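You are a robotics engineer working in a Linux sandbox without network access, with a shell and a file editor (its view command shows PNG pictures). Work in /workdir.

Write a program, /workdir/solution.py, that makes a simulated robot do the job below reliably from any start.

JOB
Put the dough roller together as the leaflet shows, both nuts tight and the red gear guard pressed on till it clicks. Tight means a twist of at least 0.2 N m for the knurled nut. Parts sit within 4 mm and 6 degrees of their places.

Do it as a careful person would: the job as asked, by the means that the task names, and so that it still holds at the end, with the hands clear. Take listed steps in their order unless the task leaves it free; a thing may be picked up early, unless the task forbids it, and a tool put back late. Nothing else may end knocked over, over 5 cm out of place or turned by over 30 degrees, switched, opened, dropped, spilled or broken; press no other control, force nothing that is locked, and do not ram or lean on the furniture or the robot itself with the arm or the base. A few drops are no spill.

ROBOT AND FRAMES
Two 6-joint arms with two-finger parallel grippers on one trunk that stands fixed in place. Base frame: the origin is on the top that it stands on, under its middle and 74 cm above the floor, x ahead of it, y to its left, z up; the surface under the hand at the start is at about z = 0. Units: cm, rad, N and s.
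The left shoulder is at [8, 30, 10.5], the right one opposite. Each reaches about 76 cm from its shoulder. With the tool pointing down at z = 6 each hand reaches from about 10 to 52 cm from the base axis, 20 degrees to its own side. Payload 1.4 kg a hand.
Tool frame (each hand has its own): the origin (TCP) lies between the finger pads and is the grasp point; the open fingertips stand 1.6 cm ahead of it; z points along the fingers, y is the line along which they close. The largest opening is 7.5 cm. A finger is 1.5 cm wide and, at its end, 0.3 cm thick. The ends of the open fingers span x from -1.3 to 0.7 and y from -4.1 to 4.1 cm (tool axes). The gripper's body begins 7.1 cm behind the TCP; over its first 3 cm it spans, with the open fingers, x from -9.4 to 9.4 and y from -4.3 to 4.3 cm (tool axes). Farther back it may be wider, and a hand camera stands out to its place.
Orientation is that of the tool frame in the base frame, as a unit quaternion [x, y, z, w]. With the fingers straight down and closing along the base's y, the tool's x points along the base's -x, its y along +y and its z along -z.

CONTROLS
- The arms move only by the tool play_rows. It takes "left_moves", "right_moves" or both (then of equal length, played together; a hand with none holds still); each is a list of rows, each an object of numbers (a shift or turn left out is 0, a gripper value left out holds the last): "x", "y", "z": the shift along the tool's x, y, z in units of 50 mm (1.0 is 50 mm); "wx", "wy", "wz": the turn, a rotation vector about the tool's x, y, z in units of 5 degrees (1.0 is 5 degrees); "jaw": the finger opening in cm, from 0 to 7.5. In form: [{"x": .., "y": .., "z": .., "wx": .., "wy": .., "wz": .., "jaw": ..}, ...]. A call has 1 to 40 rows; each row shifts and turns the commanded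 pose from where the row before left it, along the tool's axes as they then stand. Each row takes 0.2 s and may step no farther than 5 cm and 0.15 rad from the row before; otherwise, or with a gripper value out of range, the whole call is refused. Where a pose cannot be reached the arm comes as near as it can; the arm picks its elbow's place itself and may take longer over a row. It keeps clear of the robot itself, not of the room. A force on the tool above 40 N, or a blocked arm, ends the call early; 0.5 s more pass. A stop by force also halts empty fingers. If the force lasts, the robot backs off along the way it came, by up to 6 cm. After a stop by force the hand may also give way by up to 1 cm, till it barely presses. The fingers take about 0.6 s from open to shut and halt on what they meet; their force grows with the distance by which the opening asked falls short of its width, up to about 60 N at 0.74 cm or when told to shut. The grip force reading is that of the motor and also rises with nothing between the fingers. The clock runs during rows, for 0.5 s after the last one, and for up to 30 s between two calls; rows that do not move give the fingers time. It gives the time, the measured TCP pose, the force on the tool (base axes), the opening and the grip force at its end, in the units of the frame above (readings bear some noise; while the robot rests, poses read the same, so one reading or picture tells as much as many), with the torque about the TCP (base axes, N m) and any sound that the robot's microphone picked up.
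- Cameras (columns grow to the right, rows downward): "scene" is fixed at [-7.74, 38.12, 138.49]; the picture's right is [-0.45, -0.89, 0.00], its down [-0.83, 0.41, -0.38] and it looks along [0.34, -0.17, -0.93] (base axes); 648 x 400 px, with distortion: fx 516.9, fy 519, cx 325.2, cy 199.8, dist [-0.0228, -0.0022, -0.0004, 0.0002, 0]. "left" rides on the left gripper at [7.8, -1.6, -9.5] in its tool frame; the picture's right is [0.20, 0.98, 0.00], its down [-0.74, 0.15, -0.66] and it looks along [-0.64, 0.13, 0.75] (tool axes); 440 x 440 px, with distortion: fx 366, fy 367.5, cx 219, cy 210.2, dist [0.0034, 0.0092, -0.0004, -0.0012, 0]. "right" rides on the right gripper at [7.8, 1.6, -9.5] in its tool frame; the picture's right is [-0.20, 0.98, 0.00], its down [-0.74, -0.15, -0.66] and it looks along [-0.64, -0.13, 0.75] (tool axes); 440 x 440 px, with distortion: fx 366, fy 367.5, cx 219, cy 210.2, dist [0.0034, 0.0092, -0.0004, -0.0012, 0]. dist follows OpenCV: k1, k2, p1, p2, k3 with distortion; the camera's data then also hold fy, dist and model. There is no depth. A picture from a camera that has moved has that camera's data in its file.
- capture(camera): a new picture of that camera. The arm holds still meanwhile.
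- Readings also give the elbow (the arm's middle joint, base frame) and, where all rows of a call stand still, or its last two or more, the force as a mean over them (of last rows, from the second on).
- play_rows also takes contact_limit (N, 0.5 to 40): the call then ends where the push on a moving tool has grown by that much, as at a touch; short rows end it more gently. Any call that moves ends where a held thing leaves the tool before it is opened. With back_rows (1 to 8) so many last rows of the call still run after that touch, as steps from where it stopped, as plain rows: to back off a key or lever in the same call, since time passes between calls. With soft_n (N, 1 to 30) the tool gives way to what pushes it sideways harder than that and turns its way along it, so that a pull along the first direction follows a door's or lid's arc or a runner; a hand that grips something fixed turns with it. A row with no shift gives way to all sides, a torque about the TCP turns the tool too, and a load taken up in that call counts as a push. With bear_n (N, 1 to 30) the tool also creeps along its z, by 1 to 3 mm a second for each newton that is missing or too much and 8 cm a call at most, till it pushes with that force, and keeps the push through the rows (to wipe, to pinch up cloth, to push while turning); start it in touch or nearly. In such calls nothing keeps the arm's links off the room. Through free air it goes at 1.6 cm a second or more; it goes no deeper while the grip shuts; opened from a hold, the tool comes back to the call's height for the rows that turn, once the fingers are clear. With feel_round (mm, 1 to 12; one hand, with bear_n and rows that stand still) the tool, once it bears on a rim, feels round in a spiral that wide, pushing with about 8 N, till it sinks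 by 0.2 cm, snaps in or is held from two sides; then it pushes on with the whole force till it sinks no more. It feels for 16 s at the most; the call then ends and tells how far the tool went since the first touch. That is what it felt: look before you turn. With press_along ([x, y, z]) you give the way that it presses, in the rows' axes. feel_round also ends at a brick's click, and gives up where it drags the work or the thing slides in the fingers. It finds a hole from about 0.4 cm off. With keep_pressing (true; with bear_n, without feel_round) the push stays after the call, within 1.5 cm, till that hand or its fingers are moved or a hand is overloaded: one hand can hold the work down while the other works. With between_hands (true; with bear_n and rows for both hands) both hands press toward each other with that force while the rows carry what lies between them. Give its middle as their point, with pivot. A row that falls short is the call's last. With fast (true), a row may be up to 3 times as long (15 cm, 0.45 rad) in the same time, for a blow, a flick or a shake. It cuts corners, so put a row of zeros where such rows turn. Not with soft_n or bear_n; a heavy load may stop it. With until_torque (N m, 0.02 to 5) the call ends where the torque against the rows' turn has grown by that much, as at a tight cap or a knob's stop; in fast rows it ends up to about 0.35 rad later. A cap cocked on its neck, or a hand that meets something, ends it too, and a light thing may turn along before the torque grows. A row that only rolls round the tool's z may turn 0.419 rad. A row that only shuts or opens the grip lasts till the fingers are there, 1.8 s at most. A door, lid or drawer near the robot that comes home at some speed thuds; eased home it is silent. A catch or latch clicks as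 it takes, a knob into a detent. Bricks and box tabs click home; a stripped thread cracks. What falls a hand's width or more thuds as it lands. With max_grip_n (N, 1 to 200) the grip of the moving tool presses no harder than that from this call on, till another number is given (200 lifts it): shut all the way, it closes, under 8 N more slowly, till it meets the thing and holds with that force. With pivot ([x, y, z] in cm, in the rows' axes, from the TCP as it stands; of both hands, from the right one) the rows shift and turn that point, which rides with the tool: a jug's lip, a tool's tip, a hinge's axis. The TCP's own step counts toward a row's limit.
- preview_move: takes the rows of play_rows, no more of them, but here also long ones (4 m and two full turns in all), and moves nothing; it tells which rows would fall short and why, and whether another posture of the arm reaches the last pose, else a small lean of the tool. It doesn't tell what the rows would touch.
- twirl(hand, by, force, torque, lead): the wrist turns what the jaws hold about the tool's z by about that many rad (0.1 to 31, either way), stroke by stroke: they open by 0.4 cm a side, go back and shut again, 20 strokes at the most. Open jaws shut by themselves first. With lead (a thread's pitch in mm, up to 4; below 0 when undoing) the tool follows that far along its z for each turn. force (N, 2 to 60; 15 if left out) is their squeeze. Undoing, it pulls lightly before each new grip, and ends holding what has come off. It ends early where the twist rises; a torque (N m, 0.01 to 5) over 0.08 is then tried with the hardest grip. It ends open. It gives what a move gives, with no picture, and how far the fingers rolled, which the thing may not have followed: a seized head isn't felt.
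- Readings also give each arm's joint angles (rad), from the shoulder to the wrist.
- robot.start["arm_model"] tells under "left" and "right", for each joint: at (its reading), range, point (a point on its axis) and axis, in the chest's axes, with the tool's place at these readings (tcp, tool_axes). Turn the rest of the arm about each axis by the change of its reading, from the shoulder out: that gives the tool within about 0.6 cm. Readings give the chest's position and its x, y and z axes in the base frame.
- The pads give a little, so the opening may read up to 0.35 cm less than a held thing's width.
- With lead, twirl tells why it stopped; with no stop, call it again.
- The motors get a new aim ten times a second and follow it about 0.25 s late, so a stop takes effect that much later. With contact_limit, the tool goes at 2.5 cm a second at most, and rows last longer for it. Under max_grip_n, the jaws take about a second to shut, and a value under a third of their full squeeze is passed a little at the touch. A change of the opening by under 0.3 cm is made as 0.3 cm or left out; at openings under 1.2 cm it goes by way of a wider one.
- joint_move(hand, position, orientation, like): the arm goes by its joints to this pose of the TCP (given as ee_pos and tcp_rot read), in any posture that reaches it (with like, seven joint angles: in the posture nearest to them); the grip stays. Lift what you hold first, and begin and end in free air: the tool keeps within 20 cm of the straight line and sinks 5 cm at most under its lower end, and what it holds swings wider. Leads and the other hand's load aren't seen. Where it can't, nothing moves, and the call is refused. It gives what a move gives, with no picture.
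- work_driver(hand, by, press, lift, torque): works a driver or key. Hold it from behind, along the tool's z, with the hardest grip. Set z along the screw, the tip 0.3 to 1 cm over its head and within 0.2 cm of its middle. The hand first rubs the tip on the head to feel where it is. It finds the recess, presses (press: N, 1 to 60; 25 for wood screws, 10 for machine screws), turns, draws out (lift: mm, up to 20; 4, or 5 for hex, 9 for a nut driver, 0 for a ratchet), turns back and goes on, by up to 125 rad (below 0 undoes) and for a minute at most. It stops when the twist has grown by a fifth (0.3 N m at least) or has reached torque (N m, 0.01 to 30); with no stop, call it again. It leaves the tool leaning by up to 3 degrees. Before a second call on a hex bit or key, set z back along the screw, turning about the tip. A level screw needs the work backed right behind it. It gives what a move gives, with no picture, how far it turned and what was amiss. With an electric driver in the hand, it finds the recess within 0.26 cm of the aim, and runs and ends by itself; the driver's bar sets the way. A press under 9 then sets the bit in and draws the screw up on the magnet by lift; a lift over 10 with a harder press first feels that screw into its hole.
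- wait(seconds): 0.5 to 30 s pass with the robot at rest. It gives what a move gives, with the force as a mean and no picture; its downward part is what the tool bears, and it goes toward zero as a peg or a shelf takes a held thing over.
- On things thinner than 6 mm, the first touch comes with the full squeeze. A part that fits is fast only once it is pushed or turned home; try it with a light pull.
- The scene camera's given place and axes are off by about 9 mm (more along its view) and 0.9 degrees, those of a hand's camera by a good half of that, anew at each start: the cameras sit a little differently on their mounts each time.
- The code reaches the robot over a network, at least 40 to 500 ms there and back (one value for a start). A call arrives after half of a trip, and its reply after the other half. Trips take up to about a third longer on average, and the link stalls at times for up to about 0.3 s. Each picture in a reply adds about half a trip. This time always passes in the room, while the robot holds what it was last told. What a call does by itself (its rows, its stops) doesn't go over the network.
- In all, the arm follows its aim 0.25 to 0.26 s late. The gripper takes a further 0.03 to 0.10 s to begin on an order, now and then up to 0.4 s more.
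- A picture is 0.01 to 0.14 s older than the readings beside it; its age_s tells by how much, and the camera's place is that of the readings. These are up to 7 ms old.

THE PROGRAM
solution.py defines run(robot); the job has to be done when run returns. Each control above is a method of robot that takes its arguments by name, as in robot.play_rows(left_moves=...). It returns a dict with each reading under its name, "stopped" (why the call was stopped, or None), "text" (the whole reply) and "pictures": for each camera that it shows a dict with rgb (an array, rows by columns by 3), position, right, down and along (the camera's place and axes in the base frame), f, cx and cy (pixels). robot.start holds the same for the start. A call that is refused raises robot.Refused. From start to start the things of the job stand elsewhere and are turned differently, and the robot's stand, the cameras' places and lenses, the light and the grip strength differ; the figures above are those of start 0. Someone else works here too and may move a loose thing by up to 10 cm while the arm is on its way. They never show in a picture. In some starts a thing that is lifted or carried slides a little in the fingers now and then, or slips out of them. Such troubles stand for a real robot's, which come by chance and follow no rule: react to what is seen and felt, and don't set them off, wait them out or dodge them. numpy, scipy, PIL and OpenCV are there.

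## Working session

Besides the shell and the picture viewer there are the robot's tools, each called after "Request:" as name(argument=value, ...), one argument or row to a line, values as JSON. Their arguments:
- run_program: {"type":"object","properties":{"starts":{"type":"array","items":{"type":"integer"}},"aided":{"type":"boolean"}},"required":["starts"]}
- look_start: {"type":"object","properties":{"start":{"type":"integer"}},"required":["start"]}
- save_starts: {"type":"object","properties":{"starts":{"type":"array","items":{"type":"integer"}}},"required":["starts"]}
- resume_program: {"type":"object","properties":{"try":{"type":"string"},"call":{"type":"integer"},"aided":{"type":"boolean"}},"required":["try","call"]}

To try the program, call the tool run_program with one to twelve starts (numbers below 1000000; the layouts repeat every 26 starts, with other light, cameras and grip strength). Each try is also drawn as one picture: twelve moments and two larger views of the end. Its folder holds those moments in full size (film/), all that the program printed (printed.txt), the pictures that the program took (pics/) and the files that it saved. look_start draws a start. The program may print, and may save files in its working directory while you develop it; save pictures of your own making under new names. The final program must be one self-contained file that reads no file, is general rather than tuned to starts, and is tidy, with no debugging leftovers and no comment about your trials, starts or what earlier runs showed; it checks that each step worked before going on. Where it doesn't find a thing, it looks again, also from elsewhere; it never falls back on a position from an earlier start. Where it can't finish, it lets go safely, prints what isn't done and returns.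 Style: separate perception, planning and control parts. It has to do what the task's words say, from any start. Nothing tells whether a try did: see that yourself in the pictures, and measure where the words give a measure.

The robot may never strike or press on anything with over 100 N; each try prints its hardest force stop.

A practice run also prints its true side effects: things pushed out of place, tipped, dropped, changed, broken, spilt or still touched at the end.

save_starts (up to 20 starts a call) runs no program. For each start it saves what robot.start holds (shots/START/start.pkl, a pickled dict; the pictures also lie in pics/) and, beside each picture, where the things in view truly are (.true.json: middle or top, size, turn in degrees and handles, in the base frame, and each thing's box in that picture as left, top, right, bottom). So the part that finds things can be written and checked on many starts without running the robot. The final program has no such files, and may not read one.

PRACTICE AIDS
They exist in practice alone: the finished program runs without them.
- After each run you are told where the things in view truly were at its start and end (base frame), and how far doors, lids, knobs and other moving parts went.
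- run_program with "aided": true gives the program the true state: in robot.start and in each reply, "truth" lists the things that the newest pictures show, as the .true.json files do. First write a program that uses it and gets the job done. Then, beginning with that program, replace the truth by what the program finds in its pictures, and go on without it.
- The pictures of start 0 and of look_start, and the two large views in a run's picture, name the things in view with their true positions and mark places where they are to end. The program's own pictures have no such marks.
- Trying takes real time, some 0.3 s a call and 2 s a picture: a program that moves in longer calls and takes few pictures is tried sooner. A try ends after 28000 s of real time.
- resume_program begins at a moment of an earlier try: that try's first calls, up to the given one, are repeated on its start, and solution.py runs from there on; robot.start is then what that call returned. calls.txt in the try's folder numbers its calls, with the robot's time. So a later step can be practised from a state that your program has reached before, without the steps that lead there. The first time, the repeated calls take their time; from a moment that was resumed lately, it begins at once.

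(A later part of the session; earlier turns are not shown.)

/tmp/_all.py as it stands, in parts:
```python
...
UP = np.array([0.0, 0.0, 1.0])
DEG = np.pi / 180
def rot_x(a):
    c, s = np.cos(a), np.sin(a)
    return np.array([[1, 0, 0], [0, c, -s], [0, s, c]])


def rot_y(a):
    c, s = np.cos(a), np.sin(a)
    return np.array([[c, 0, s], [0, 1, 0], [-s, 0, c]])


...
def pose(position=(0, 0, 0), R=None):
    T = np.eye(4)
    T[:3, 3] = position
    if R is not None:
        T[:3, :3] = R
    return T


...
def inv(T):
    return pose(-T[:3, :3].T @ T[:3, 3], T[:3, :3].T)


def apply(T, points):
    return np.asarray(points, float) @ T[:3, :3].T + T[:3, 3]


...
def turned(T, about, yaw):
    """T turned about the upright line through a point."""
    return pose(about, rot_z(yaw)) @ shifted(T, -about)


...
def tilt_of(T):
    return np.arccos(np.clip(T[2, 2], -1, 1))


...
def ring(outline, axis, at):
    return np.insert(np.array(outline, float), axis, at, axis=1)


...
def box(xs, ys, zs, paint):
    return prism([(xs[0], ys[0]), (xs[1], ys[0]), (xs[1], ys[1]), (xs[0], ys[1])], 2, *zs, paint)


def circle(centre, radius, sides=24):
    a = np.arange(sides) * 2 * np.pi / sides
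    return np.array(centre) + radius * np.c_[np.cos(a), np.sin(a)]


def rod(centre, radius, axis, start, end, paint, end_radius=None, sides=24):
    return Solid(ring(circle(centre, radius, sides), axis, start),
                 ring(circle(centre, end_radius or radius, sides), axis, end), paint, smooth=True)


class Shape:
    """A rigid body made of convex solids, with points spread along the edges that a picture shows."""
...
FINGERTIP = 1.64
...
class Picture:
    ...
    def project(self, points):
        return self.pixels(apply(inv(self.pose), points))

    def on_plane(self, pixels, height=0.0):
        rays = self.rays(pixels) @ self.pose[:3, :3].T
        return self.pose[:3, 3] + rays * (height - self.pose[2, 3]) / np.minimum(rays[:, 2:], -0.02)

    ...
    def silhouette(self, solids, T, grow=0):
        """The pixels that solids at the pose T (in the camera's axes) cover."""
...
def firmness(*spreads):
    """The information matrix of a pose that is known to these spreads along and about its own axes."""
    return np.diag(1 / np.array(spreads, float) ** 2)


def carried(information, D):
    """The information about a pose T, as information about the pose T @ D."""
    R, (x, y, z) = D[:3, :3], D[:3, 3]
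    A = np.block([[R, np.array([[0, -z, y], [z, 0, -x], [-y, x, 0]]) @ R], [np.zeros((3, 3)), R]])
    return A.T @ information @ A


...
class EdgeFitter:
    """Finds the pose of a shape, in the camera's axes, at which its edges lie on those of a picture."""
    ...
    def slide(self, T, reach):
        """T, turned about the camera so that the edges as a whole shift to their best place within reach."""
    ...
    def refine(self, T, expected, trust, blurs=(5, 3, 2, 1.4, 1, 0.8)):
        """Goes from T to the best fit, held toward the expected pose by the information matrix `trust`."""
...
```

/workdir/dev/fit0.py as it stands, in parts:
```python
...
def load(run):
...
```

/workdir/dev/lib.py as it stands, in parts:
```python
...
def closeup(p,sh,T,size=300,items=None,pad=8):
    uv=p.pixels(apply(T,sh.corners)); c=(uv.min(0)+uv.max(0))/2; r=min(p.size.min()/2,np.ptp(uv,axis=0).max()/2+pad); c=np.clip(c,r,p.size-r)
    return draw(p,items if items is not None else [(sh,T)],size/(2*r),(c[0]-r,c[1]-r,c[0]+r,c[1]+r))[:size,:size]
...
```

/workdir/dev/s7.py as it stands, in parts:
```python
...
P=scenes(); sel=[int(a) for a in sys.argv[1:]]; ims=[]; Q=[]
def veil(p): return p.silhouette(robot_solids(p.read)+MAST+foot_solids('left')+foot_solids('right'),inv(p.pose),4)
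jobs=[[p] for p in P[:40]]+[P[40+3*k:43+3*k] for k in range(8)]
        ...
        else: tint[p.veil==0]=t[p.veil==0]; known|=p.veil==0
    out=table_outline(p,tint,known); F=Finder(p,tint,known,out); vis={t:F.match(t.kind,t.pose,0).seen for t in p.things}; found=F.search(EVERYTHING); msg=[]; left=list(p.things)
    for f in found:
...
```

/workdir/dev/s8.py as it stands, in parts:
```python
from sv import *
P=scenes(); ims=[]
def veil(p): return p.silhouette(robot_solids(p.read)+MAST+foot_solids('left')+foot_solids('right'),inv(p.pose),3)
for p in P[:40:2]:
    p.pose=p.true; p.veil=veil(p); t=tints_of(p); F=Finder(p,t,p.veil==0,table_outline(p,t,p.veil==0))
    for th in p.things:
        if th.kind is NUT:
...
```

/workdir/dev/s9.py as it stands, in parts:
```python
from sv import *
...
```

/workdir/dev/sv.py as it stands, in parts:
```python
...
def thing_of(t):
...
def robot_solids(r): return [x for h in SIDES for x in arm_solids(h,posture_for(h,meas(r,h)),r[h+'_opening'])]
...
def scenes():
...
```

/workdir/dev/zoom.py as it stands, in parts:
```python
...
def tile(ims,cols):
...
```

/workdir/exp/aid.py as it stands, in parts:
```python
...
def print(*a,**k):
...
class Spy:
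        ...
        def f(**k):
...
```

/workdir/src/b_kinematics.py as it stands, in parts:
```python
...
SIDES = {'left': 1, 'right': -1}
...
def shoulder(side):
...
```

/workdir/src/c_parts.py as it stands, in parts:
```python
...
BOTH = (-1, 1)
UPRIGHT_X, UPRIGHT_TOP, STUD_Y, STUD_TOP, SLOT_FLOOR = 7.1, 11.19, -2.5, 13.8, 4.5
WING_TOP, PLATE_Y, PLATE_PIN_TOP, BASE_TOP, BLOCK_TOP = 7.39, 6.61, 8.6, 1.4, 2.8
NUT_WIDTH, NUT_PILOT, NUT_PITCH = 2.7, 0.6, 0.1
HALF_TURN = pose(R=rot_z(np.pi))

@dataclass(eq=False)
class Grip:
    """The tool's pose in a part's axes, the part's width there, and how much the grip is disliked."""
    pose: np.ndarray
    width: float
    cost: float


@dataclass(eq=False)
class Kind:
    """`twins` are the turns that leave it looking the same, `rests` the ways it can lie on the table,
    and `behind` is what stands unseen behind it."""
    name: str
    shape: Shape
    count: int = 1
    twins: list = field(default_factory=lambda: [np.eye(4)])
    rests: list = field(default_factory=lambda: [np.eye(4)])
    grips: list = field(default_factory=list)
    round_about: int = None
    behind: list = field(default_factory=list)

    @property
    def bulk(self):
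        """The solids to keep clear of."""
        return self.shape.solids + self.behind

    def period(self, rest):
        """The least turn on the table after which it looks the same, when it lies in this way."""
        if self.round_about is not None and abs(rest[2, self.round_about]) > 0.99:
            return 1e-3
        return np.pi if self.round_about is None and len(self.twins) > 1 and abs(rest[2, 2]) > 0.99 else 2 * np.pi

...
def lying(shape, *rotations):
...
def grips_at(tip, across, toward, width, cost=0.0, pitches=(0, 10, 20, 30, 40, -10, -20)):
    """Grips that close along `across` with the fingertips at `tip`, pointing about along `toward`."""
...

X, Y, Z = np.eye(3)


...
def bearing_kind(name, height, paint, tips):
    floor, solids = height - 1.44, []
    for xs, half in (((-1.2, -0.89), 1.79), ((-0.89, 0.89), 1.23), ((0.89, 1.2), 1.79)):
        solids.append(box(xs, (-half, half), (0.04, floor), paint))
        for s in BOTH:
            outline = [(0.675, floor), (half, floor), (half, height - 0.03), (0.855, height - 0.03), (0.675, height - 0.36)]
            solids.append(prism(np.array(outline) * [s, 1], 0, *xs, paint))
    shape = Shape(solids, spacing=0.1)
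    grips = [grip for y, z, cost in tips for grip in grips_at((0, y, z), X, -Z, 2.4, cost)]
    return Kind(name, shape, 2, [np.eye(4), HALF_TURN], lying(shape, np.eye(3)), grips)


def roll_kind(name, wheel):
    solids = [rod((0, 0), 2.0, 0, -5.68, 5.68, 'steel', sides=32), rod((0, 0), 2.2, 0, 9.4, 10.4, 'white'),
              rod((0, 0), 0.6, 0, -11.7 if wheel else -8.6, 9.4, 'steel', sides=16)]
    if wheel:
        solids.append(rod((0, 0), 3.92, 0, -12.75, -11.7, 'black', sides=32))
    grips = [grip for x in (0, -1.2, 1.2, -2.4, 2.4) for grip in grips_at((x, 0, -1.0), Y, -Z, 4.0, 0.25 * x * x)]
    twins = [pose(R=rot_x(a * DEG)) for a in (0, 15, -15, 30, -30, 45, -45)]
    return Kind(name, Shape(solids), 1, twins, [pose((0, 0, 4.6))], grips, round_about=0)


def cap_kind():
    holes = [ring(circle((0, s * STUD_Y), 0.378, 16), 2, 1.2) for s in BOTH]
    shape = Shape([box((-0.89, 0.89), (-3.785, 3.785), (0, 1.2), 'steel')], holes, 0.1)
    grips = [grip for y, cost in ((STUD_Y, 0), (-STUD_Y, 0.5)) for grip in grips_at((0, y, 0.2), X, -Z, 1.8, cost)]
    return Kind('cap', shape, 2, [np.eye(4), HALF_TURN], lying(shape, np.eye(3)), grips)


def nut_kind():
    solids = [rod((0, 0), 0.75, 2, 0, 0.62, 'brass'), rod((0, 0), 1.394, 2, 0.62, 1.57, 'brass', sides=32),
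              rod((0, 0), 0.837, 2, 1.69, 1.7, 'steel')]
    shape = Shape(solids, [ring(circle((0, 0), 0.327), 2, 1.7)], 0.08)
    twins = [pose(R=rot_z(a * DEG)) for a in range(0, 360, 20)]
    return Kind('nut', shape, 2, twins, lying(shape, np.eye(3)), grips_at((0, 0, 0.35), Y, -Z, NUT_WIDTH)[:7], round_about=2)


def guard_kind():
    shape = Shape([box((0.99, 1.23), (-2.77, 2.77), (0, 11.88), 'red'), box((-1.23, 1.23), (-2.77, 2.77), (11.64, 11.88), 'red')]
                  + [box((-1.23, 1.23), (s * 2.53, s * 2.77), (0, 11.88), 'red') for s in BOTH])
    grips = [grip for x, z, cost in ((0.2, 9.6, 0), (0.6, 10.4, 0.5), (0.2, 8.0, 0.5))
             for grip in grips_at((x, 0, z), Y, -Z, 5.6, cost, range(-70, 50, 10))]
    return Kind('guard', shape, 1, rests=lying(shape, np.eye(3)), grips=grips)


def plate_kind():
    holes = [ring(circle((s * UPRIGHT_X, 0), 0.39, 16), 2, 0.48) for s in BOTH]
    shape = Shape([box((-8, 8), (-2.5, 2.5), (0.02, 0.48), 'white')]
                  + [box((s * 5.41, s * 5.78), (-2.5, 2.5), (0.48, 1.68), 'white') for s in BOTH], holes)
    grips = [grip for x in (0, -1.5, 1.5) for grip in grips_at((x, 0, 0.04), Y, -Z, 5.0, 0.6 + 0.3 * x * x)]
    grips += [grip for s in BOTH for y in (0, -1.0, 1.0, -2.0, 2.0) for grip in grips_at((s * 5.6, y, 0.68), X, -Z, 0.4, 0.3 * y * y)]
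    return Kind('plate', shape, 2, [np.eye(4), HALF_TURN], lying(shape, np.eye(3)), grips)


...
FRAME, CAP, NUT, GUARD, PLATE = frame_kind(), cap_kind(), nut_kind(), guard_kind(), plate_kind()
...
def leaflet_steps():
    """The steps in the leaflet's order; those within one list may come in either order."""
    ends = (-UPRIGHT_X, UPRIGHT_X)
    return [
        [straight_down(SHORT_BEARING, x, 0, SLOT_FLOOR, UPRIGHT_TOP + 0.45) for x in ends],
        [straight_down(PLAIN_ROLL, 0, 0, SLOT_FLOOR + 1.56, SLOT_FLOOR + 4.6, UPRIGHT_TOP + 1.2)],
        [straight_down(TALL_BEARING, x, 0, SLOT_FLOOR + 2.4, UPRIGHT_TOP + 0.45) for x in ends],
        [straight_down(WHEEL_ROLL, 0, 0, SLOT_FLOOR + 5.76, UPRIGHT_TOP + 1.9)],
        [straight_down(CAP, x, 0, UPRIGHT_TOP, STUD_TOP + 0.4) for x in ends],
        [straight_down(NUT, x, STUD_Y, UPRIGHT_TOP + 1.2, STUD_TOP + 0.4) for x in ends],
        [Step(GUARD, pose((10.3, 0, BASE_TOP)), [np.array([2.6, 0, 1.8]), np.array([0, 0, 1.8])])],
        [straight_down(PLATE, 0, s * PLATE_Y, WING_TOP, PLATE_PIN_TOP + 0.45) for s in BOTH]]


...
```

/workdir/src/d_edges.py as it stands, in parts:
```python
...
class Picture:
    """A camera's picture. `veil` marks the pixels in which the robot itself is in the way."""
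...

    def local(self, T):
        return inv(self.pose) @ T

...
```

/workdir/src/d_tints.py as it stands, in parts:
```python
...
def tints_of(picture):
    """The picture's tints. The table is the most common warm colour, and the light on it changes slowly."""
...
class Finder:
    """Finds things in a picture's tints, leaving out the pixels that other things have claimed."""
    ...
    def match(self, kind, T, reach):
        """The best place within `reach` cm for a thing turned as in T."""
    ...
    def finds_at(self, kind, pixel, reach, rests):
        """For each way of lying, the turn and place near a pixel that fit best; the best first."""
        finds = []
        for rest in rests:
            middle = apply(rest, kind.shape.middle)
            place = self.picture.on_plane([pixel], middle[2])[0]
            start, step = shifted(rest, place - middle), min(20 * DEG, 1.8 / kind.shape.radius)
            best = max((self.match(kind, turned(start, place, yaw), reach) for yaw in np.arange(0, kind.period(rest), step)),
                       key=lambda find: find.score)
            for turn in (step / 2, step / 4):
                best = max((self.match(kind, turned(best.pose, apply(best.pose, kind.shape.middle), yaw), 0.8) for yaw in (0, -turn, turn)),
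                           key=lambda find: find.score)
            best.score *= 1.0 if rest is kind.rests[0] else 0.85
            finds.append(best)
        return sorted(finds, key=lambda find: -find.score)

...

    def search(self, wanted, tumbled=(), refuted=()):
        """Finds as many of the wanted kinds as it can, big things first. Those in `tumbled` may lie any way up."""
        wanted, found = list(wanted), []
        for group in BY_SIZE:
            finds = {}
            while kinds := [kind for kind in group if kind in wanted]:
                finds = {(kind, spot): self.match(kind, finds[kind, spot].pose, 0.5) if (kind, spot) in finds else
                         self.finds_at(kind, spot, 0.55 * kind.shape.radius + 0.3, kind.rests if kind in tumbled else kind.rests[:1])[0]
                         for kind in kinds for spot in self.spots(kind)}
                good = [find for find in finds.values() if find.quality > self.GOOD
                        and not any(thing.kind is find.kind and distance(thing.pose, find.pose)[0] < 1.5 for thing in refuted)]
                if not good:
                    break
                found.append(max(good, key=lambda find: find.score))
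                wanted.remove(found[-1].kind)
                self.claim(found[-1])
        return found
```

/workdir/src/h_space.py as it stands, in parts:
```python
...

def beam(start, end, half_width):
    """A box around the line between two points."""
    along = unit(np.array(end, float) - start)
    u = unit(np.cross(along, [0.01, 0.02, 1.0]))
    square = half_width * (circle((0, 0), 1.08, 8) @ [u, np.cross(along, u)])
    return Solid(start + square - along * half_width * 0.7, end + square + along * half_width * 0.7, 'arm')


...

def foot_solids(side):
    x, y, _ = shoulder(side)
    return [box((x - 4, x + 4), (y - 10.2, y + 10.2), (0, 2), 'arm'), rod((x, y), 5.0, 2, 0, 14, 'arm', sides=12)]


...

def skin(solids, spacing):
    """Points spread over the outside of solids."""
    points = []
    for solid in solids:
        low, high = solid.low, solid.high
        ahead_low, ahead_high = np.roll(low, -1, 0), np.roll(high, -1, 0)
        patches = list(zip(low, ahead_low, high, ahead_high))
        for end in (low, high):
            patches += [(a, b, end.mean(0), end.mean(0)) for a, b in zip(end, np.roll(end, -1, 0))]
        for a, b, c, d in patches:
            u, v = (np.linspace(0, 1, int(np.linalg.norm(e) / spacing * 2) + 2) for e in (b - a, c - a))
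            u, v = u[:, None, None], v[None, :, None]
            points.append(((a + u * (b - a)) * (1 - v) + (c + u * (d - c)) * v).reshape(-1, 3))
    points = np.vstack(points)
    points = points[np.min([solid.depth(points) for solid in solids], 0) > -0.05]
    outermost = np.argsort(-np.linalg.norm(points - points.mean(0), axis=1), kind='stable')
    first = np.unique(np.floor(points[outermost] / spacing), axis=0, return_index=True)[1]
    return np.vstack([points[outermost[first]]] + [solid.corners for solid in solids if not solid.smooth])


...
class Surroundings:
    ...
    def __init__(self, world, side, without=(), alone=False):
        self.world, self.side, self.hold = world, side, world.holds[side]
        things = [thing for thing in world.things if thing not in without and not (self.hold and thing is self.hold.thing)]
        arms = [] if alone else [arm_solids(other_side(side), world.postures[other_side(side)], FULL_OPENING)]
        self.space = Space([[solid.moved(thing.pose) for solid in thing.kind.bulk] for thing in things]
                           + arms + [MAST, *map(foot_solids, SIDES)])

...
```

View /tmp/m.png

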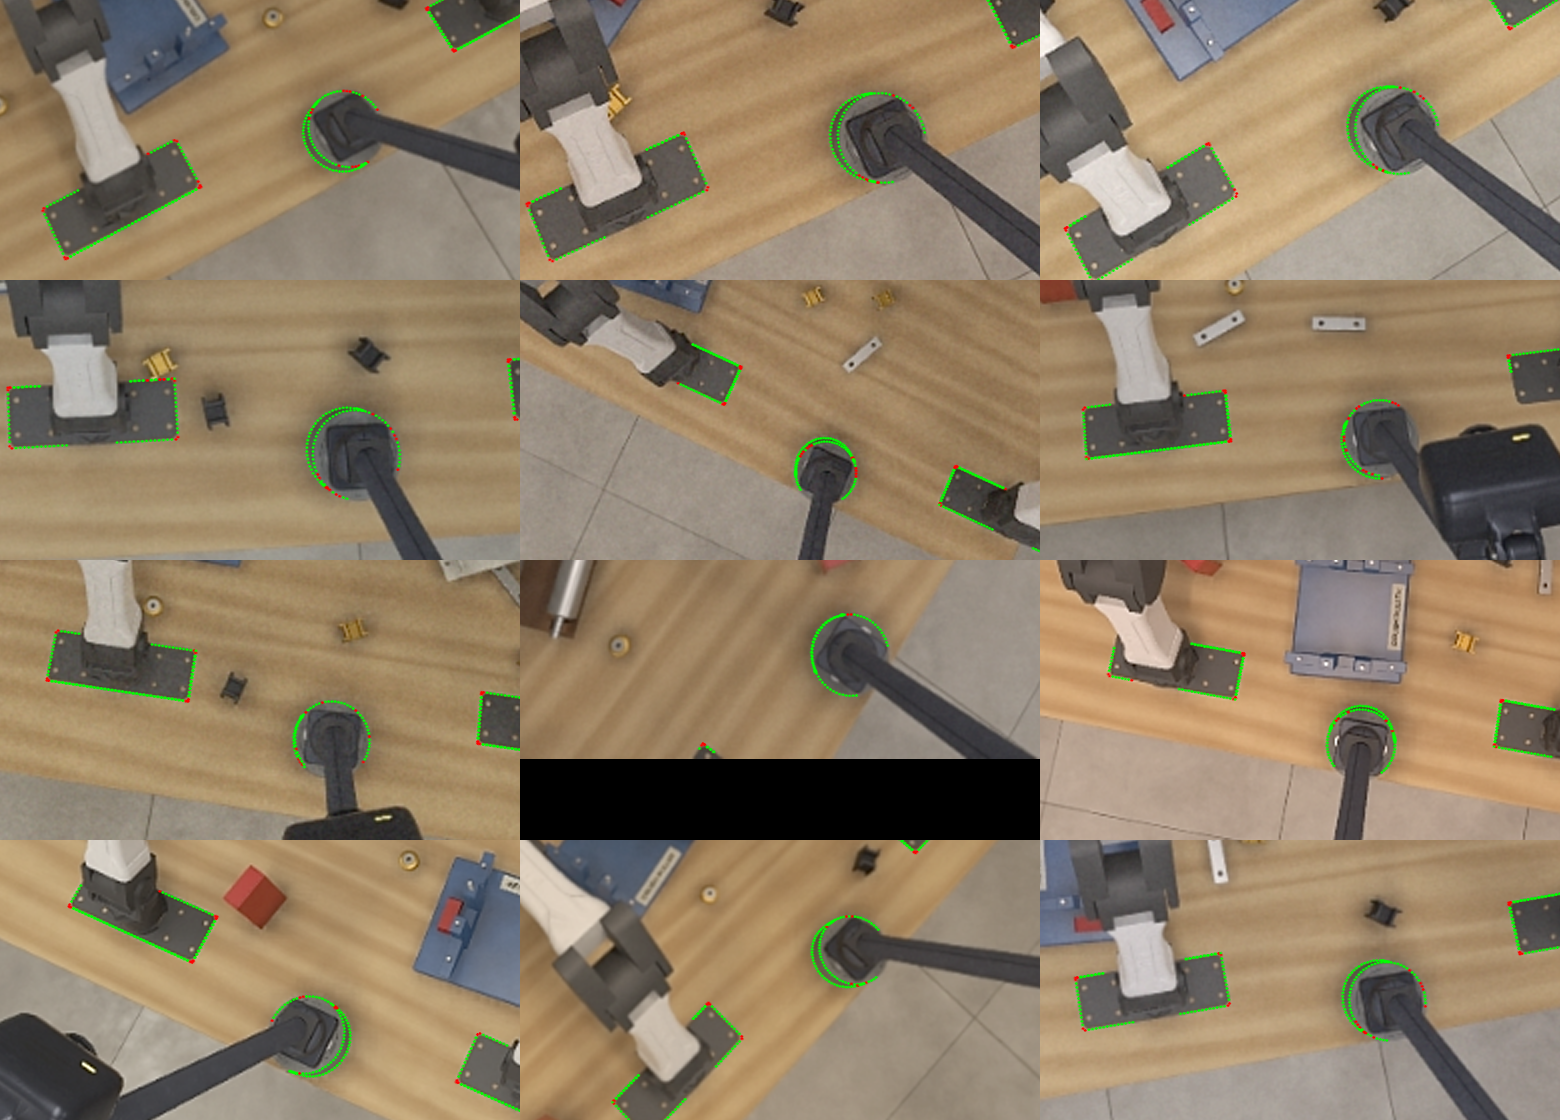

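```bash
cd /workdir && python - <<'E'
p='/workdir/src/h_space.py'; s=open(p).read()
a=s.index("def beam("); b=s.index("def skin(")
body=s[a:b]; s=s[:a]+s[b:]
open(p,'w').write(s)
a=body.index("def foot_solids")
body=body[:a]+'''FEET = Shape([box((2.5, 9.5), (y - 9.95, y + 9.95), (0, 0.2), 'arm') for y in (-30, 30)] + [rod((0, 0), 5.0, 2, 0, 4, 'arm')], spacing=0.5)
COLUMNS = [rod(shoulder(side)[:2], 4.8, 2, 0, 14, 'arm', sides=12) for side in SIDES]
MAST = [beam(4 * UP, np.array([-16, 0, 56]), 3.0), beam(np.array([-16, 0, 56]), np.array([-9, 0, 72]), 3.0),
        box((-16, -5), (-6, 6), (62, 75), 'arm')]
'''
p='/workdir/src/b_kinematics.py'; s=open(p).read().rstrip('\n')+'\n\n\n'+body; open(p,'w').write(s)
p='/workdir/src/h_space.py'; s=open(p).read()
s=s.replace("+ arms + [MAST, *map(foot_solids, SIDES)])","+ arms + [MAST[:1], FEET.solids + COLUMNS])"); open(p,'w').write(s)
E
cd dev; sed -i "s/MAST+foot_solids('left')+foot_solids('right')/MAST+COLUMNS+FEET.solids/" s7.py s8.py s9.py; cat > s11.py <<'E'
from sv import *
E=[]
for p in scenes()[:43]:
    T=inv(p.given); trust=carried(firmness(.6,.6,.9,.01,.01,.01),T)
    p.veil=p.silhouette(robot_solids(p.read)+MAST,T,0); f=EdgeFitter(p,FEET); T1=f.slide(T,22)
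    p.veil=p.silhouette(robot_solids(p.read)+MAST,T1,0); fit=f.refine(T1,T,trust,(3,2,1.4,1,.8))
    pts=np.array([t.pose[:3,3]*[1,1,0] for t in p.things]); p.pose=p.true; uv=p.project(pts); p.pose=inv(fit.pose); e=np.linalg.norm(p.on_plane(uv)-pts,axis=1)
    print(p.run,f'{fit.support:.2f} {fit.count} {e.mean():.1f}/{e.max():.1f}',end=' | ')
E
python s11.py
```

```text
s0 0.75 369 0.1/0.2 | s1 0.74 301 0.1/0.2 | s2 0.74 294 0.1/0.1 | s3 0.71 303 0.1/0.1 | s4 0.73 289 0.3/0.6 | s5 0.73 300 0.1/0.1 | s6 0.76 360 0.1/0.1 | s7 0.74 173 0.1/0.2 | s8 0.77 301 0.1/0.1 | s9 0.76 364 0.1/0.1 | s10 0.75 302 0.1/0.1 | s11 0.73 299 0.1/0.3 | s12 0.76 296 0.1/0.2 | s13 0.77 329 0.1/0.2 | s14 0.76 294 0.0/0.1 | s15 0.72 264 0.1/0.1 | s16 0.72 337 0.2/0.4 | s17 0.75 381 0.1/0.2 | s18 0.75 219 0.1/0.1 | s19 0.71 256 0.2/0.3 | s20 0.73 245 0.2/0.3 | s21 0.76 272 0.1/0.3 | s22 0.73 278 0.0/0.1 | s23 0.75 293 0.1/0.1 | s24 0.74 295 0.2/0.3 | s25 0.71 261 0.2/0.4 | s26 0.77 361 0.1/0.1 | s27 0.73 273 0.1/0.3 | s28 0.74 377 0.1/0.2 | s29 0.75 294 0.1/0.1 | s30 0.73 263 0.1/0.1 | s31 0.74 303 0.2/0.4 | s32 0.70 286 0.1/0.2 | s33 0.75 200 0.1/0.1 | s34 0.73 297 0.1/0.2 | s35 0.76 364 0.1/0.1 | s36 0.78 367 0.1/0.1 | s37 0.71 281 0.2/0.3 | s38 0.74 297 0.1/0.2 | s39 0.76 366 0.2/0.4 | 011_start28 0.72 258 0.2/0.3 | 011_start28 0.74 272 0.1/0.3 | 011_start28 0.67 194 0.4/0.6 | 
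```

```bash
cd /workdir && grep -n -B3 -A3 "reach" runs/022_start15/log.txt | cut -c1-420 | head -40; grep -h "STOP" runs/01[2-9]*/log.txt runs/02*/log.txt 2>/dev/null | sed 's/.*STOP://; s/\[.*//; s/[0-9.]\+/N/g' | sort | uniq -c | sort -rn | head -20; grep -c "left the tool" runs/01[2-9]*/log.txt runs/02*/log.txt  runs/01[2-9]*/printed.txt | grep -v ":0"
```

```text
     11 stopped in row N (left hand): touch 
      5 stopped in row N (left hand): the force on the tool passed its limit at N N (the readings are from after the stop) 
      4 stopped in row N (right hand): touch 
      3 the jaws are shut, and hold nothing 
      3 the grip shut on nothing 
      3 stopped in row N (left hand): the torque grew by the amount asked 
      3 stopped in row N (left hand): the held thing left the tool 
      2 stopped in row N (left hand): it sank and bears again, or is held from two sides 
runs/015_start15/log.txt:4
runs/019_start15/log.txt:2
runs/012_start1/printed.txt:3
```

```bash
cd /workdir && grep -n -i "short\|at its end" runs/022_start15/log.txt runs/022_start15/printed.txt runs/022_start15/calls.txt runs/022_start0/log.txt| cut -c1-520 | head -12; grep -B6 -A3 "left the tool" runs/015_start15/log.txt runs/019_start15/log.txt | cut -c1-200 | head -70; sed -n 1,30p runs/022_start0/log.txt | grep -v follow | cut -c1-170; head -5 runs/022_start15/calls.txt | cut -c1-200
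```

```text
runs/022_start0/log.txt:85:setback the right arm fell short
runs/015_start15/log.txt-== short bearing left 0.2 True [   0.      0.13    1.86  127.28 -127.28    0.  ] # 4
runs/015_start15/log.txt-== short bearing left 0.0 True [   0.      0.13    1.86  127.28 -127.28    0.  ] # 12
runs/015_start15/log.txt-  #14 thing short bearing 0.65 [ 26.32   9.19  -0.08   0.32  -0.65 -81.85]
runs/015_start15/log.txt-  #16 thing short bearing 0.63 [ 26.35   9.23  -0.02  -0.14  -1.28 -82.  ]
runs/015_start15/log.txt-  #18 play_rows {'contact_limit': 12}  [27.22, 7.76, 2.29] F [0.2, -0.5, 0.8] M [0.02, 0.02, 0.0] o 4.2 
runs/015_start15/log.txt-  #21 held 0.68 [   0.08    0.02    2.03  126.72 -127.15   -0.41]
runs/015_start15/log.txt:  #22 play_rows {} STOP:stopped in row 7 (left hand): the held thing left the tool [33.78, 13.66, 15.07] F [-0.9, -0.5, -1.6] M [-0.07, -0.02, -0.02] o 0.0 
runs/015_start15/log.txt:setback the left arm was stopped: stopped in row 7 (left hand): the held thing left the tool; the commanded pose is now the measured one
runs/015_start15/log.txt-== short bearing left 0.2 True [   0.     -0.16    1.94 -122.05  122.05   10.68] # 25
runs/015_start15/log.txt-  #27 thing short bearing 0.61 [ 34.06  14.21  -0.14   0.39  -0.47 -66.1 ]
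runs/015_start15/log.txt-  #29 thing short bearing 0.66 [ 34.14  14.35  -0.17   0.33  -0.77 -66.01]
--
runs/015_start15/log.txt-  TRUE [([-1.1, -0.0, 10.3], 0, 11)]
runs/015_start15/log.txt-== cap left 0.2 True [  0.    -2.34   1.92 122.05 122.05 -10.68] # 193
runs/015_start15/log.txt-  #195 thing cap 0.85 [18.21 15.32 -0.22 -0.23 -1.2   4.12]
runs/015_start15/log.txt-  #197 thing cap 0.79 [18.25 15.33 -0.23 -0.97 -2.98  4.12]
runs/015_start15/log.txt-  #199 play_rows {'contact_limit': 12}  [18.46, 11.13, 2.3] F [0.5, -0.1, 6.1] M [0.07, 0.16, -0.02] o 3.64 
runs/015_start15/log.txt-  #202 held 0.37 [  2.24  -0.07   3.26 125.67 125.91   4.62]
runs/015_start15/log.txt:  #203 play_rows {} STOP:stopped in row 1 (left hand): the held thing left the tool [18.56, 11.19, 4.93] F [-1.5, -0.2, -1.8] M [-0.01, 0.05, -0.08] o 0.0 
runs/015_start15/log.txt:setback the left arm was stopped: stopped in row 1 (left hand): the held thing left the tool; the commanded pose is now the measured one
runs/015_start15/log.txt-== cap left 0.2 True [  0.    -2.34   1.92 122.05 122.05 -10.68] # 206
runs/015_start15/log.txt-  #208 thing cap 0.85 [18.07 15.34 -0.18 -0.31 -0.74  4.28]
runs/015_start15/log.txt-  #210 thing cap 0.78 [18.13 15.33 -0.21 -0.95 -3.2   4.23]
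--
runs/019_start15/log.txt-  #360 play_rows {'max_grip_n': 200}  [33.6, 36.82, 14.7] F [0.3, -0.6, -0.2] M [-0.01, 0.03, 0.06] o 3.53 
runs/019_start15/log.txt-== nut left 0.2 True [  0.16   0.     2.07 179.32   0.   -15.69] # 363
runs/019_start15/log.txt-  #365 thing nut 0.76 [ 31.39  49.33   0.05  -0.47  -0.49 171.95]
runs/019_start15/log.txt-  #367 thing nut 0.78 [ 31.32  49.33   0.11  -0.54  -0.65 171.94]
runs/019_start15/log.txt-  #369 play_rows {'contact_limit': 12}  [32.9, 49.73, 2.29] F [0.1, 0.4, 0.6] M [0.0, 0.04, 0.04] o 4.51 
runs/019_start15/log.txt-  #372 held 0.83 [  0.43   0.02   1.84 179.    -1.24 -16.28]
runs/019_start15/log.txt:  #373 play_rows {} STOP:stopped in row 7 (left hand): the held thing left the tool [39.44, 52.22, 9.82] F [-0.1, 0.1, 0.0] M [0.01, 0.01, 0.02] o 0.0 
runs/019_start15/log.txt:setback the left arm was stopped: stopped in row 7 (left hand): the held thing left the tool; the commanded pose is now the measured one
runs/019_start15/log.txt-== nut left 0.2 True [  0.16   0.     2.07 179.32   0.   -15.69] # 376
runs/019_start15/log.txt-  #378 thing nut 0.77 [ 36.05  53.16   0.2    0.6    0.85 -69.05]
runs/019_start15/log.txt-  #380 thing nut 0.79 [ 35.95  53.18   0.25   0.83   0.76 -69.05]
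== guard left 3.8 False [  0.07   0.    11.24 180.     0.     0.  ] # 4
== guard left 3.2 False [  0.07   0.    11.24 180.     0.     0.  ] # 12
  #14 thing guard 0.84 [ 18.78  52.99   0.27  -0.04   1.34 -96.74]
  #16 thing guard 0.84 [ 18.73  53.02   0.23  -0.01   1.54 -96.92]
  #18 play_rows {'contact_limit': 12}  [20.03, 54.03, 11.41] F [1.0, 1.3, 1.3] M [-0.03, -0.04, 0.01] o 7.49 
  #21 held 0.86 [  -0.07   -0.09   11.02 -179.54    0.07   -0.16]
  #23 held 0.83 [  -0.06   -0.08   11.03 -179.55    0.56    0.46]
  #25 play_rows {'contact_limit': 6}  [33.36, 31.79, 11.13] F [0.8, 0.5, 2.6] M [-0.04, 0.17, 0.04] o 5.5 
== guard left 0.4 True [  0.33   0.    11.24   0.   180.     0.  ] # 29
  #31 thing guard 0.66 [ 31.66  32.    -0.01   0.81   0.25 111.39]
  #33 thing guard 0.75 [ 31.63  32.11  -0.01   0.88   0.17 111.57]
  #35 play_rows {'contact_limit': 12}  [33.4, 32.48, 11.75] F [-0.5, 0.7, 2.8] M [-0.04, 0.06, 0.0] o 7.41 
  #38 held 0.79 [   0.33    0.     11.41    0.48 -179.74   -0.02]
  #40 held 0.80 [   0.33   -0.     11.41    0.4  -179.78    0.  ]
  #40 off [ 0.34  0.18  0.34  0.17 -0.6   0.31] frame [24.5  17.16  4.96]
  #41 play_rows {}  [38.94, 17.41, 14.61] F [1.4, -0.1, 0.6] M [-0.01, 0.04, 0.01] o 5.5 
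  #42 held 0.78 [   0.33   -0.     11.41    0.39 -179.79    0.04]
1 0.6 s capture
2 5.0 s play_rows
3 8.6 s play_rows
4 8.8 s capture
5 12.6 s play_rows
```

```bash
cd /workdir
python - <<'E'
p='/workdir/src/c_parts.py'; s=open(p).read()
a=s.index('@dataclass(eq=False)\nclass Kind:'); b=s.index('    @property\n    def bulk')
s=s[:a]+'''@dataclass(eq=False)
class Kind:
    """`twins` are the turns that leave it looking the same, `usual` the ways it is laid out, `rests` the ways it can lie
    on the bare table, and `behind` is what stands unseen behind it. `turning` holds the grips for setting it upright."""
    name: str
    shape: Shape
    count: int = 1
    twins: list = field(default_factory=lambda: [np.eye(4)])
    rests: list = field(default_factory=lambda: [np.eye(4)])
    grips: list = field(default_factory=list)
    turning: list = field(default_factory=list)
    usual: list = None
    round_about: int = None
    behind: list = field(default_factory=list)

    def __post_init__(self):
        self.usual = self.usual or self.rests[:1]
        self.ways = self.usual + [rest for rest in self.rests if rest is not self.usual[0]]

    def is_upright(self, T):
        return not self.turning or max((T @ twin)[2, 2] for twin in self.twins) > 0.8

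'''+s[b:]
s=s.replace('''X, Y, Z = np.eye(3)
''','''def grips_round(point, across, toward, width, angles=range(0, 360, 15)):
    """Grips that close along `across` with the pads on a point, coming from all round."""
    return [Grip(pose(point, np.c_[np.cross(s * across, toward), s * across, toward] @ rot_y(a * DEG)) @ pose((0, 0, 0.6 - FINGERTIP)),
                 width, 0.8) for s in BOTH for a in angles]


X, Y, Z = np.eye(3)
ON_SIDE, ON_FACE, UPSIDE_DOWN = rot_x(np.pi / 2), rot_y(np.pi / 2), rot_x(np.pi)
''')
s=s.replace('''    return Kind(name, shape, 2, [np.eye(4), HALF_TURN], lying(shape, np.eye(3)), grips)''','''    turning = grips_round((0, 0, min(height / 2, floor - 0.1)), X, -Z, 2.4)
    turning += grips_round(shape.middle, Y, -Z, 3.6, [a for a in range(0, 360, 15) if 30 < a % 180 < 150])
    return Kind(name, shape, 2, [np.eye(4), HALF_TURN], lying(shape, np.eye(3), ON_SIDE, ON_FACE, UPSIDE_DOWN), grips, turning)''')
s=s.replace('''    return Kind(name, Shape(solids), 1, twins, [pose((0, 0, 4.6))], grips, round_about=0)''','''    shape = Shape(solids)
    return Kind(name, shape, 1, twins, lying(shape, rot_y((4.4 if wheel else -0.7) * DEG)), grips, usual=[pose((0, 0, 4.6))], round_about=0)''')
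s=s.replace('''    holes = [ring(circle((0, s * STUD_Y), 0.378, 16), 2, 1.2) for s in BOTH]''','''    holes = [ring(circle((0, s * STUD_Y), 0.378, 16), 2, z) for s in BOTH for z in (0, 1.2)]''')
s=s.replace('''    return Kind('cap', shape, 2, [np.eye(4), HALF_TURN], lying(shape, np.eye(3)), grips)''','''    turning = grips_round((0, 2.9, 0.6), X, -Z, 1.8) + grips_round((0, 3.1, 0.6), Z, X, 1.2)
    twins = [turn @ flip for turn in (np.eye(4), HALF_TURN) for flip in (np.eye(4), pose((0, 0, 1.2), UPSIDE_DOWN))]
    return Kind('cap', shape, 2, twins, lying(shape, np.eye(3), ON_FACE, ON_SIDE), grips, turning)''')
s=s.replace('''    shape = Shape(solids, [ring(circle((0, 0), 0.327), 2, 1.7)], 0.08)''','''    shape = Shape(solids, [ring(circle((0, 0), 0.327), 2, z) for z in (0, 1.7)], 0.08)''')
s=s.replace('''    return Kind('nut', shape, 2, twins, lying(shape, np.eye(3)), grips_at((0, 0, 0.35), Y, -Z, NUT_WIDTH)[:7], round_about=2)''','''    return Kind('nut', shape, 2, twins, lying(shape, np.eye(3), UPSIDE_DOWN, ON_FACE), grips_at((0, 0, 0.35), Y, -Z, NUT_WIDTH)[:7],
                grips_round((0, 0, 1.05), Y, -Z, NUT_WIDTH)[:24], round_about=2)''')
s=s.replace('''    return Kind('guard', shape, 1, rests=lying(shape, np.eye(3)), grips=grips)''','''    turning = [grip for z in (1.8, 6.0, 10.0) for grip in grips_round((0.2, 0, z), Y, -Z, 5.6, range(45, 316, 15) if z == 6 else range(0, 360, 15))]
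    turning += [grip for s in BOTH for grip in grips_round((0, s * 2.3, 11.2), X, -Z, 2.5)]
    rests = lying(shape, np.eye(3), ON_FACE, ON_FACE.T, ON_SIDE, ON_SIDE.T, UPSIDE_DOWN)
    return Kind('guard', shape, 1, rests=rests, grips=grips, turning=turning)''')
s=s.replace('''    return Kind('plate', shape, 2, [np.eye(4), HALF_TURN], lying(shape, np.eye(3)), grips)''','''    usual = lying(shape, np.eye(3), rot_x(15 * DEG), rot_y(7 * DEG)) + [pose(1.2 * UP)]
    return Kind('plate', shape, 2, [np.eye(4), HALF_TURN], usual[:1], grips, usual=usual)''')
s=s.replace("pose((10.3, 0, BASE_TOP))","pose((10.2, 0, BASE_TOP))")
s=s.replace("abs(rest[2, 2]) > 0.99 else","abs(rest[2, 2]) > 0.999 else")
open(p,'w').write(s)

p='/workdir/src/d_tints.py'; s=open(p).read()
s=s.replace("best.score *= 1.0 if rest is kind.rests[0] else 0.85","best.score *= 1.0 if rest is kind.usual[0] else 0.9")
s=s.replace("def search(self, wanted, tumbled=(), refuted=()):","def search(self, wanted, any_way_up, refuted=()):").replace("big things first. Those in `tumbled` may lie any way up.","big things first, but none where it has been refuted.")
s=s.replace("kind.rests if kind in tumbled else kind.rests[:1]","kind.ways if any_way_up else kind.usual[:1]")
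open(p,'w').write(s)

p='/workdir/src/d_edges.py'; s=open(p).read()
s=s.replace('''    def local(self, T):''','''    def halved(self):
        small = Picture(dict(f=self.focal[0] / 2, fy=self.focal[1] / 2, cx=self.centre[0] / 2 - 0.25, cy=self.centre[1] / 2 - 0.25,
                             dist=self.lens, rgb=cv2.resize(self.rgb, self.size // 2, interpolation=cv2.INTER_AREA),
                             **dict(zip(('right', 'down', 'along', 'position'), self.pose[:3].T))))
        small.veil = self.veil[::2, ::2].copy()
        return small

    def local(self, T):''')
open(p,'w').write(s)
E
sed -i 's/F.search(EVERYTHING)/F.search(EVERYTHING,False)/' dev/s7.py
cat > dev/h1.py <<'E'
from sv import *
V=pickle.load(open('partviews.pkl','rb')); rng=np.random.default_rng(0); ims=[]
out=np.array([[-20,-90],[95,-90],[95,90],[-20,90]],float)
for name in sys.argv[1:]:
    R=[]
    for d,veil,t,run,k in V[name][::max(1,len(V[name])//16)] if name!='feed plate' else [v for v in V[name] if v[2]['tilt']]:
        p=Picture(d); p.veil=veil; th=thing_of(t); kind=th.kind; t0=time.time()
        s=p.halved(); F=Finder(s,tints_of(s),s.veil==0,out); seen=F.match(kind,th.pose,0).seen
        if seen<.7: continue
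        finds=[F.finds_at(kind,s.project(th.middle+rng.normal(size=3)*[.5,.5,0]),2,[w])[0] for w in kind.ways]; t1=time.time(); f=EdgeFitter(p,kind.shape); row=[]; best=None
        for fd in finds:
            fits=[]
            for yaw in (0,np.pi) if kind.period(fd.pose)>4 and kind is not PLATE else (0,):
                T=turned(fd.pose,apply(fd.pose,kind.shape.middle),yaw); w=.15 if kind is PLATE else .02
                fits.append(f.refine(p.local(T),p.local(T),carried(firmness(1,1,.5,w,w,.2),pose(R=T[:3,:3])),(6,4,3,2,1.4,1,.8)))
            fit=max(fits,key=lambda f:f.support); q=F.match(kind,p.pose@fit.pose,.1); row.append(f'{fd.score:5.1f} {q.score:5.1f} {fit.support:.2f}'+(f' t{tilt_of(p.pose@fit.pose)/DEG:2.0f}' if kind is PLATE else ''))
            if best is None or fit.support>best.support: best=fit
        ims.append(closeup(p,kind.shape,best.pose,200))
        print(name[:9],f'{t["tilt"]:2d} {t1-t0:.1f}s {time.time()-t1:.1f}s',' | '.join(row))
cv2.imwrite('/tmp/m.png',tile(ims[:48],8))
E
cd dev; python h1.py 'short bearing' 'tall bearing' 'knurled nut'
```

```text
short bea  0 0.2s 0.4s  43.3  44.3 0.64 |  24.7  29.0 0.30 |  32.2  32.7 0.29 |  34.6  39.6 0.51
short bea  0 0.2s 0.4s  43.5  44.2 0.61 |  29.5  29.7 0.24 |  32.4  36.0 0.28 |  36.1  40.8 0.51
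short bea  0 0.2s 0.2s  44.3  44.4 0.56 |  27.8  27.7 0.22 |  33.2  36.6 0.22 |  35.6  39.8 0.46
short bea  0 0.1s 0.3s  43.1  44.4 0.60 |  26.4  30.5 0.28 |  32.9  35.3 0.25 |  34.1  39.3 0.51
short bea  0 0.1s 0.3s  44.3  44.6 0.66 |  28.1  27.9 0.33 |  33.4  32.6 0.27 |  36.2  40.5 0.55
short bea  0 0.1s 0.2s  46.2  46.3 0.55 |  30.1  30.2 0.28 |  31.4  32.5 0.25 |  38.2  43.3 0.49
short bea  0 0.1s 0.2s  36.5  36.9 0.59 |  29.1  29.9 0.40 |  29.0  30.7 0.38 |  32.5  37.0 0.54
short bea  0 0.2s 0.3s  44.7  45.0 0.57 |  25.9  28.0 0.27 |  35.1  37.0 0.33 |  34.0  38.4 0.50
short bea  0 0.1s 0.2s  44.2  45.7 0.64 |  26.0  27.4 0.29 |  34.8  35.9 0.30 |  34.3  39.0 0.52
short bea  0 0.1s 0.2s  45.0  45.3 0.63 |  25.3  28.0 0.20 |  37.1  40.8 0.37 |  34.1  38.4 0.54
short bea  0 0.2s 0.3s  44.1  44.9 0.59 |  26.9  25.5 0.25 |  33.8  35.3 0.23 |  34.8  39.4 0.51
tall bear  0 0.2s 0.3s  55.1  55.0 0.72 |  48.4  56.8 0.32 |  47.1  51.6 0.19 |  47.9  52.2 0.62
tall bear  0 0.2s 0.3s  48.9  49.7 0.71 |  44.7  50.1 0.52 |  34.5  32.9 0.14 |  43.7  49.5 0.70
tall bear  0 0.2s 0.3s  80.5  80.6 0.61 |  70.8  72.3 0.38 |  76.5  88.9 0.32 |  66.3  73.7 0.54
tall bear  0 0.2s 0.3s  49.5  50.4 0.64 |  45.3  51.8 0.52 |  34.6  34.7 0.17 |  44.1  50.1 0.67
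tall bear  0 0.2s 0.3s  63.5  63.4 0.71 |  50.5  54.0 0.28 |  60.8  66.7 0.38 |  50.3  55.5 0.57
tall bear  0 0.2s 0.3s  62.1  61.4 0.65 |  50.1  63.7 0.36 |  58.2  66.3 0.39 |  49.9  54.5 0.60
tall bear  0 0.2s 0.3s  58.7  59.0 0.71 |  46.8  60.4 0.36 |  55.7  64.2 0.41 |  47.1  52.5 0.62
tall bear  0 0.2s 0.3s  67.0  67.8 0.56 |  55.0  59.8 0.25 |  61.3  67.3 0.23 |  53.8  59.8 0.52
tall bear  0 0.2s 0.3s  58.3  60.1 0.59 |  47.8  48.0 0.28 |  52.9  54.1 0.29 |  47.8  54.8 0.49
tall bear  0 0.2s 0.3s  49.7  50.3 0.67 |  45.5  51.3 0.44 |  34.2  33.3 0.23 |  44.5  50.0 0.67
tall bear  0 0.2s 0.3s  55.0  55.1 0.64 |  50.7  57.5 0.43 |  40.6  44.3 0.32 |  49.0  54.4 0.57
knurled n  0 0.1s 0.1s  25.6  26.5 0.78 |  13.2  15.1 0.54 |   9.3   7.0 0.31
knurled n  0 0.1s 0.1s  32.3  33.5 0.77 |  17.2  19.2 0.51 |  12.4  11.6 0.34
knurled n  0 0.1s 0.2s  25.9  26.0 0.76 |  12.2  15.1 0.55 |   9.3   9.1 0.33
knurled n  0 0.1s 0.1s  26.4  26.6 0.78 |  11.9  15.1 0.52 |   9.7  10.1 0.33
knurled n  0 0.1s 0.1s  34.1  35.8 0.80 |  19.7  21.8 0.57 |  17.4  17.5 0.40
knurled n  0 0.1s 0.1s  26.1  26.2 0.78 |  12.8  14.9 0.50 |  10.8  10.7 0.32
knurled n  0 0.1s 0.1s  26.0  26.0 0.79 |  12.8  14.7 0.54 |  10.5   9.8 0.34
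knurled n  0 0.1s 0.1s  25.1  25.7 0.78 |  13.2  15.3 0.53 |  10.8   9.4 0.32
knurled n  0 0.1s 0.1s  25.5  25.9 0.77 |  13.3  15.3 0.50 |  10.5   8.5 0.34
knurled n  0 0.1s 0.1s  21.9  22.8 0.79 |  14.2  15.5 0.58 |  13.6  15.6 0.40
knurled n  0 0.1s 0.1s  24.2  24.7 0.80 |  13.5  15.1 0.56 |  11.6  11.3 0.34
knurled n  0 0.1s 0.1s  24.4  25.3 0.78 |  12.6  14.4 0.51 |  10.3  10.6 0.33
knurled n  0 0.1s 0.1s  23.5  23.8 0.76 |  11.8  14.4 0.53 |  11.4  11.8 0.37
```

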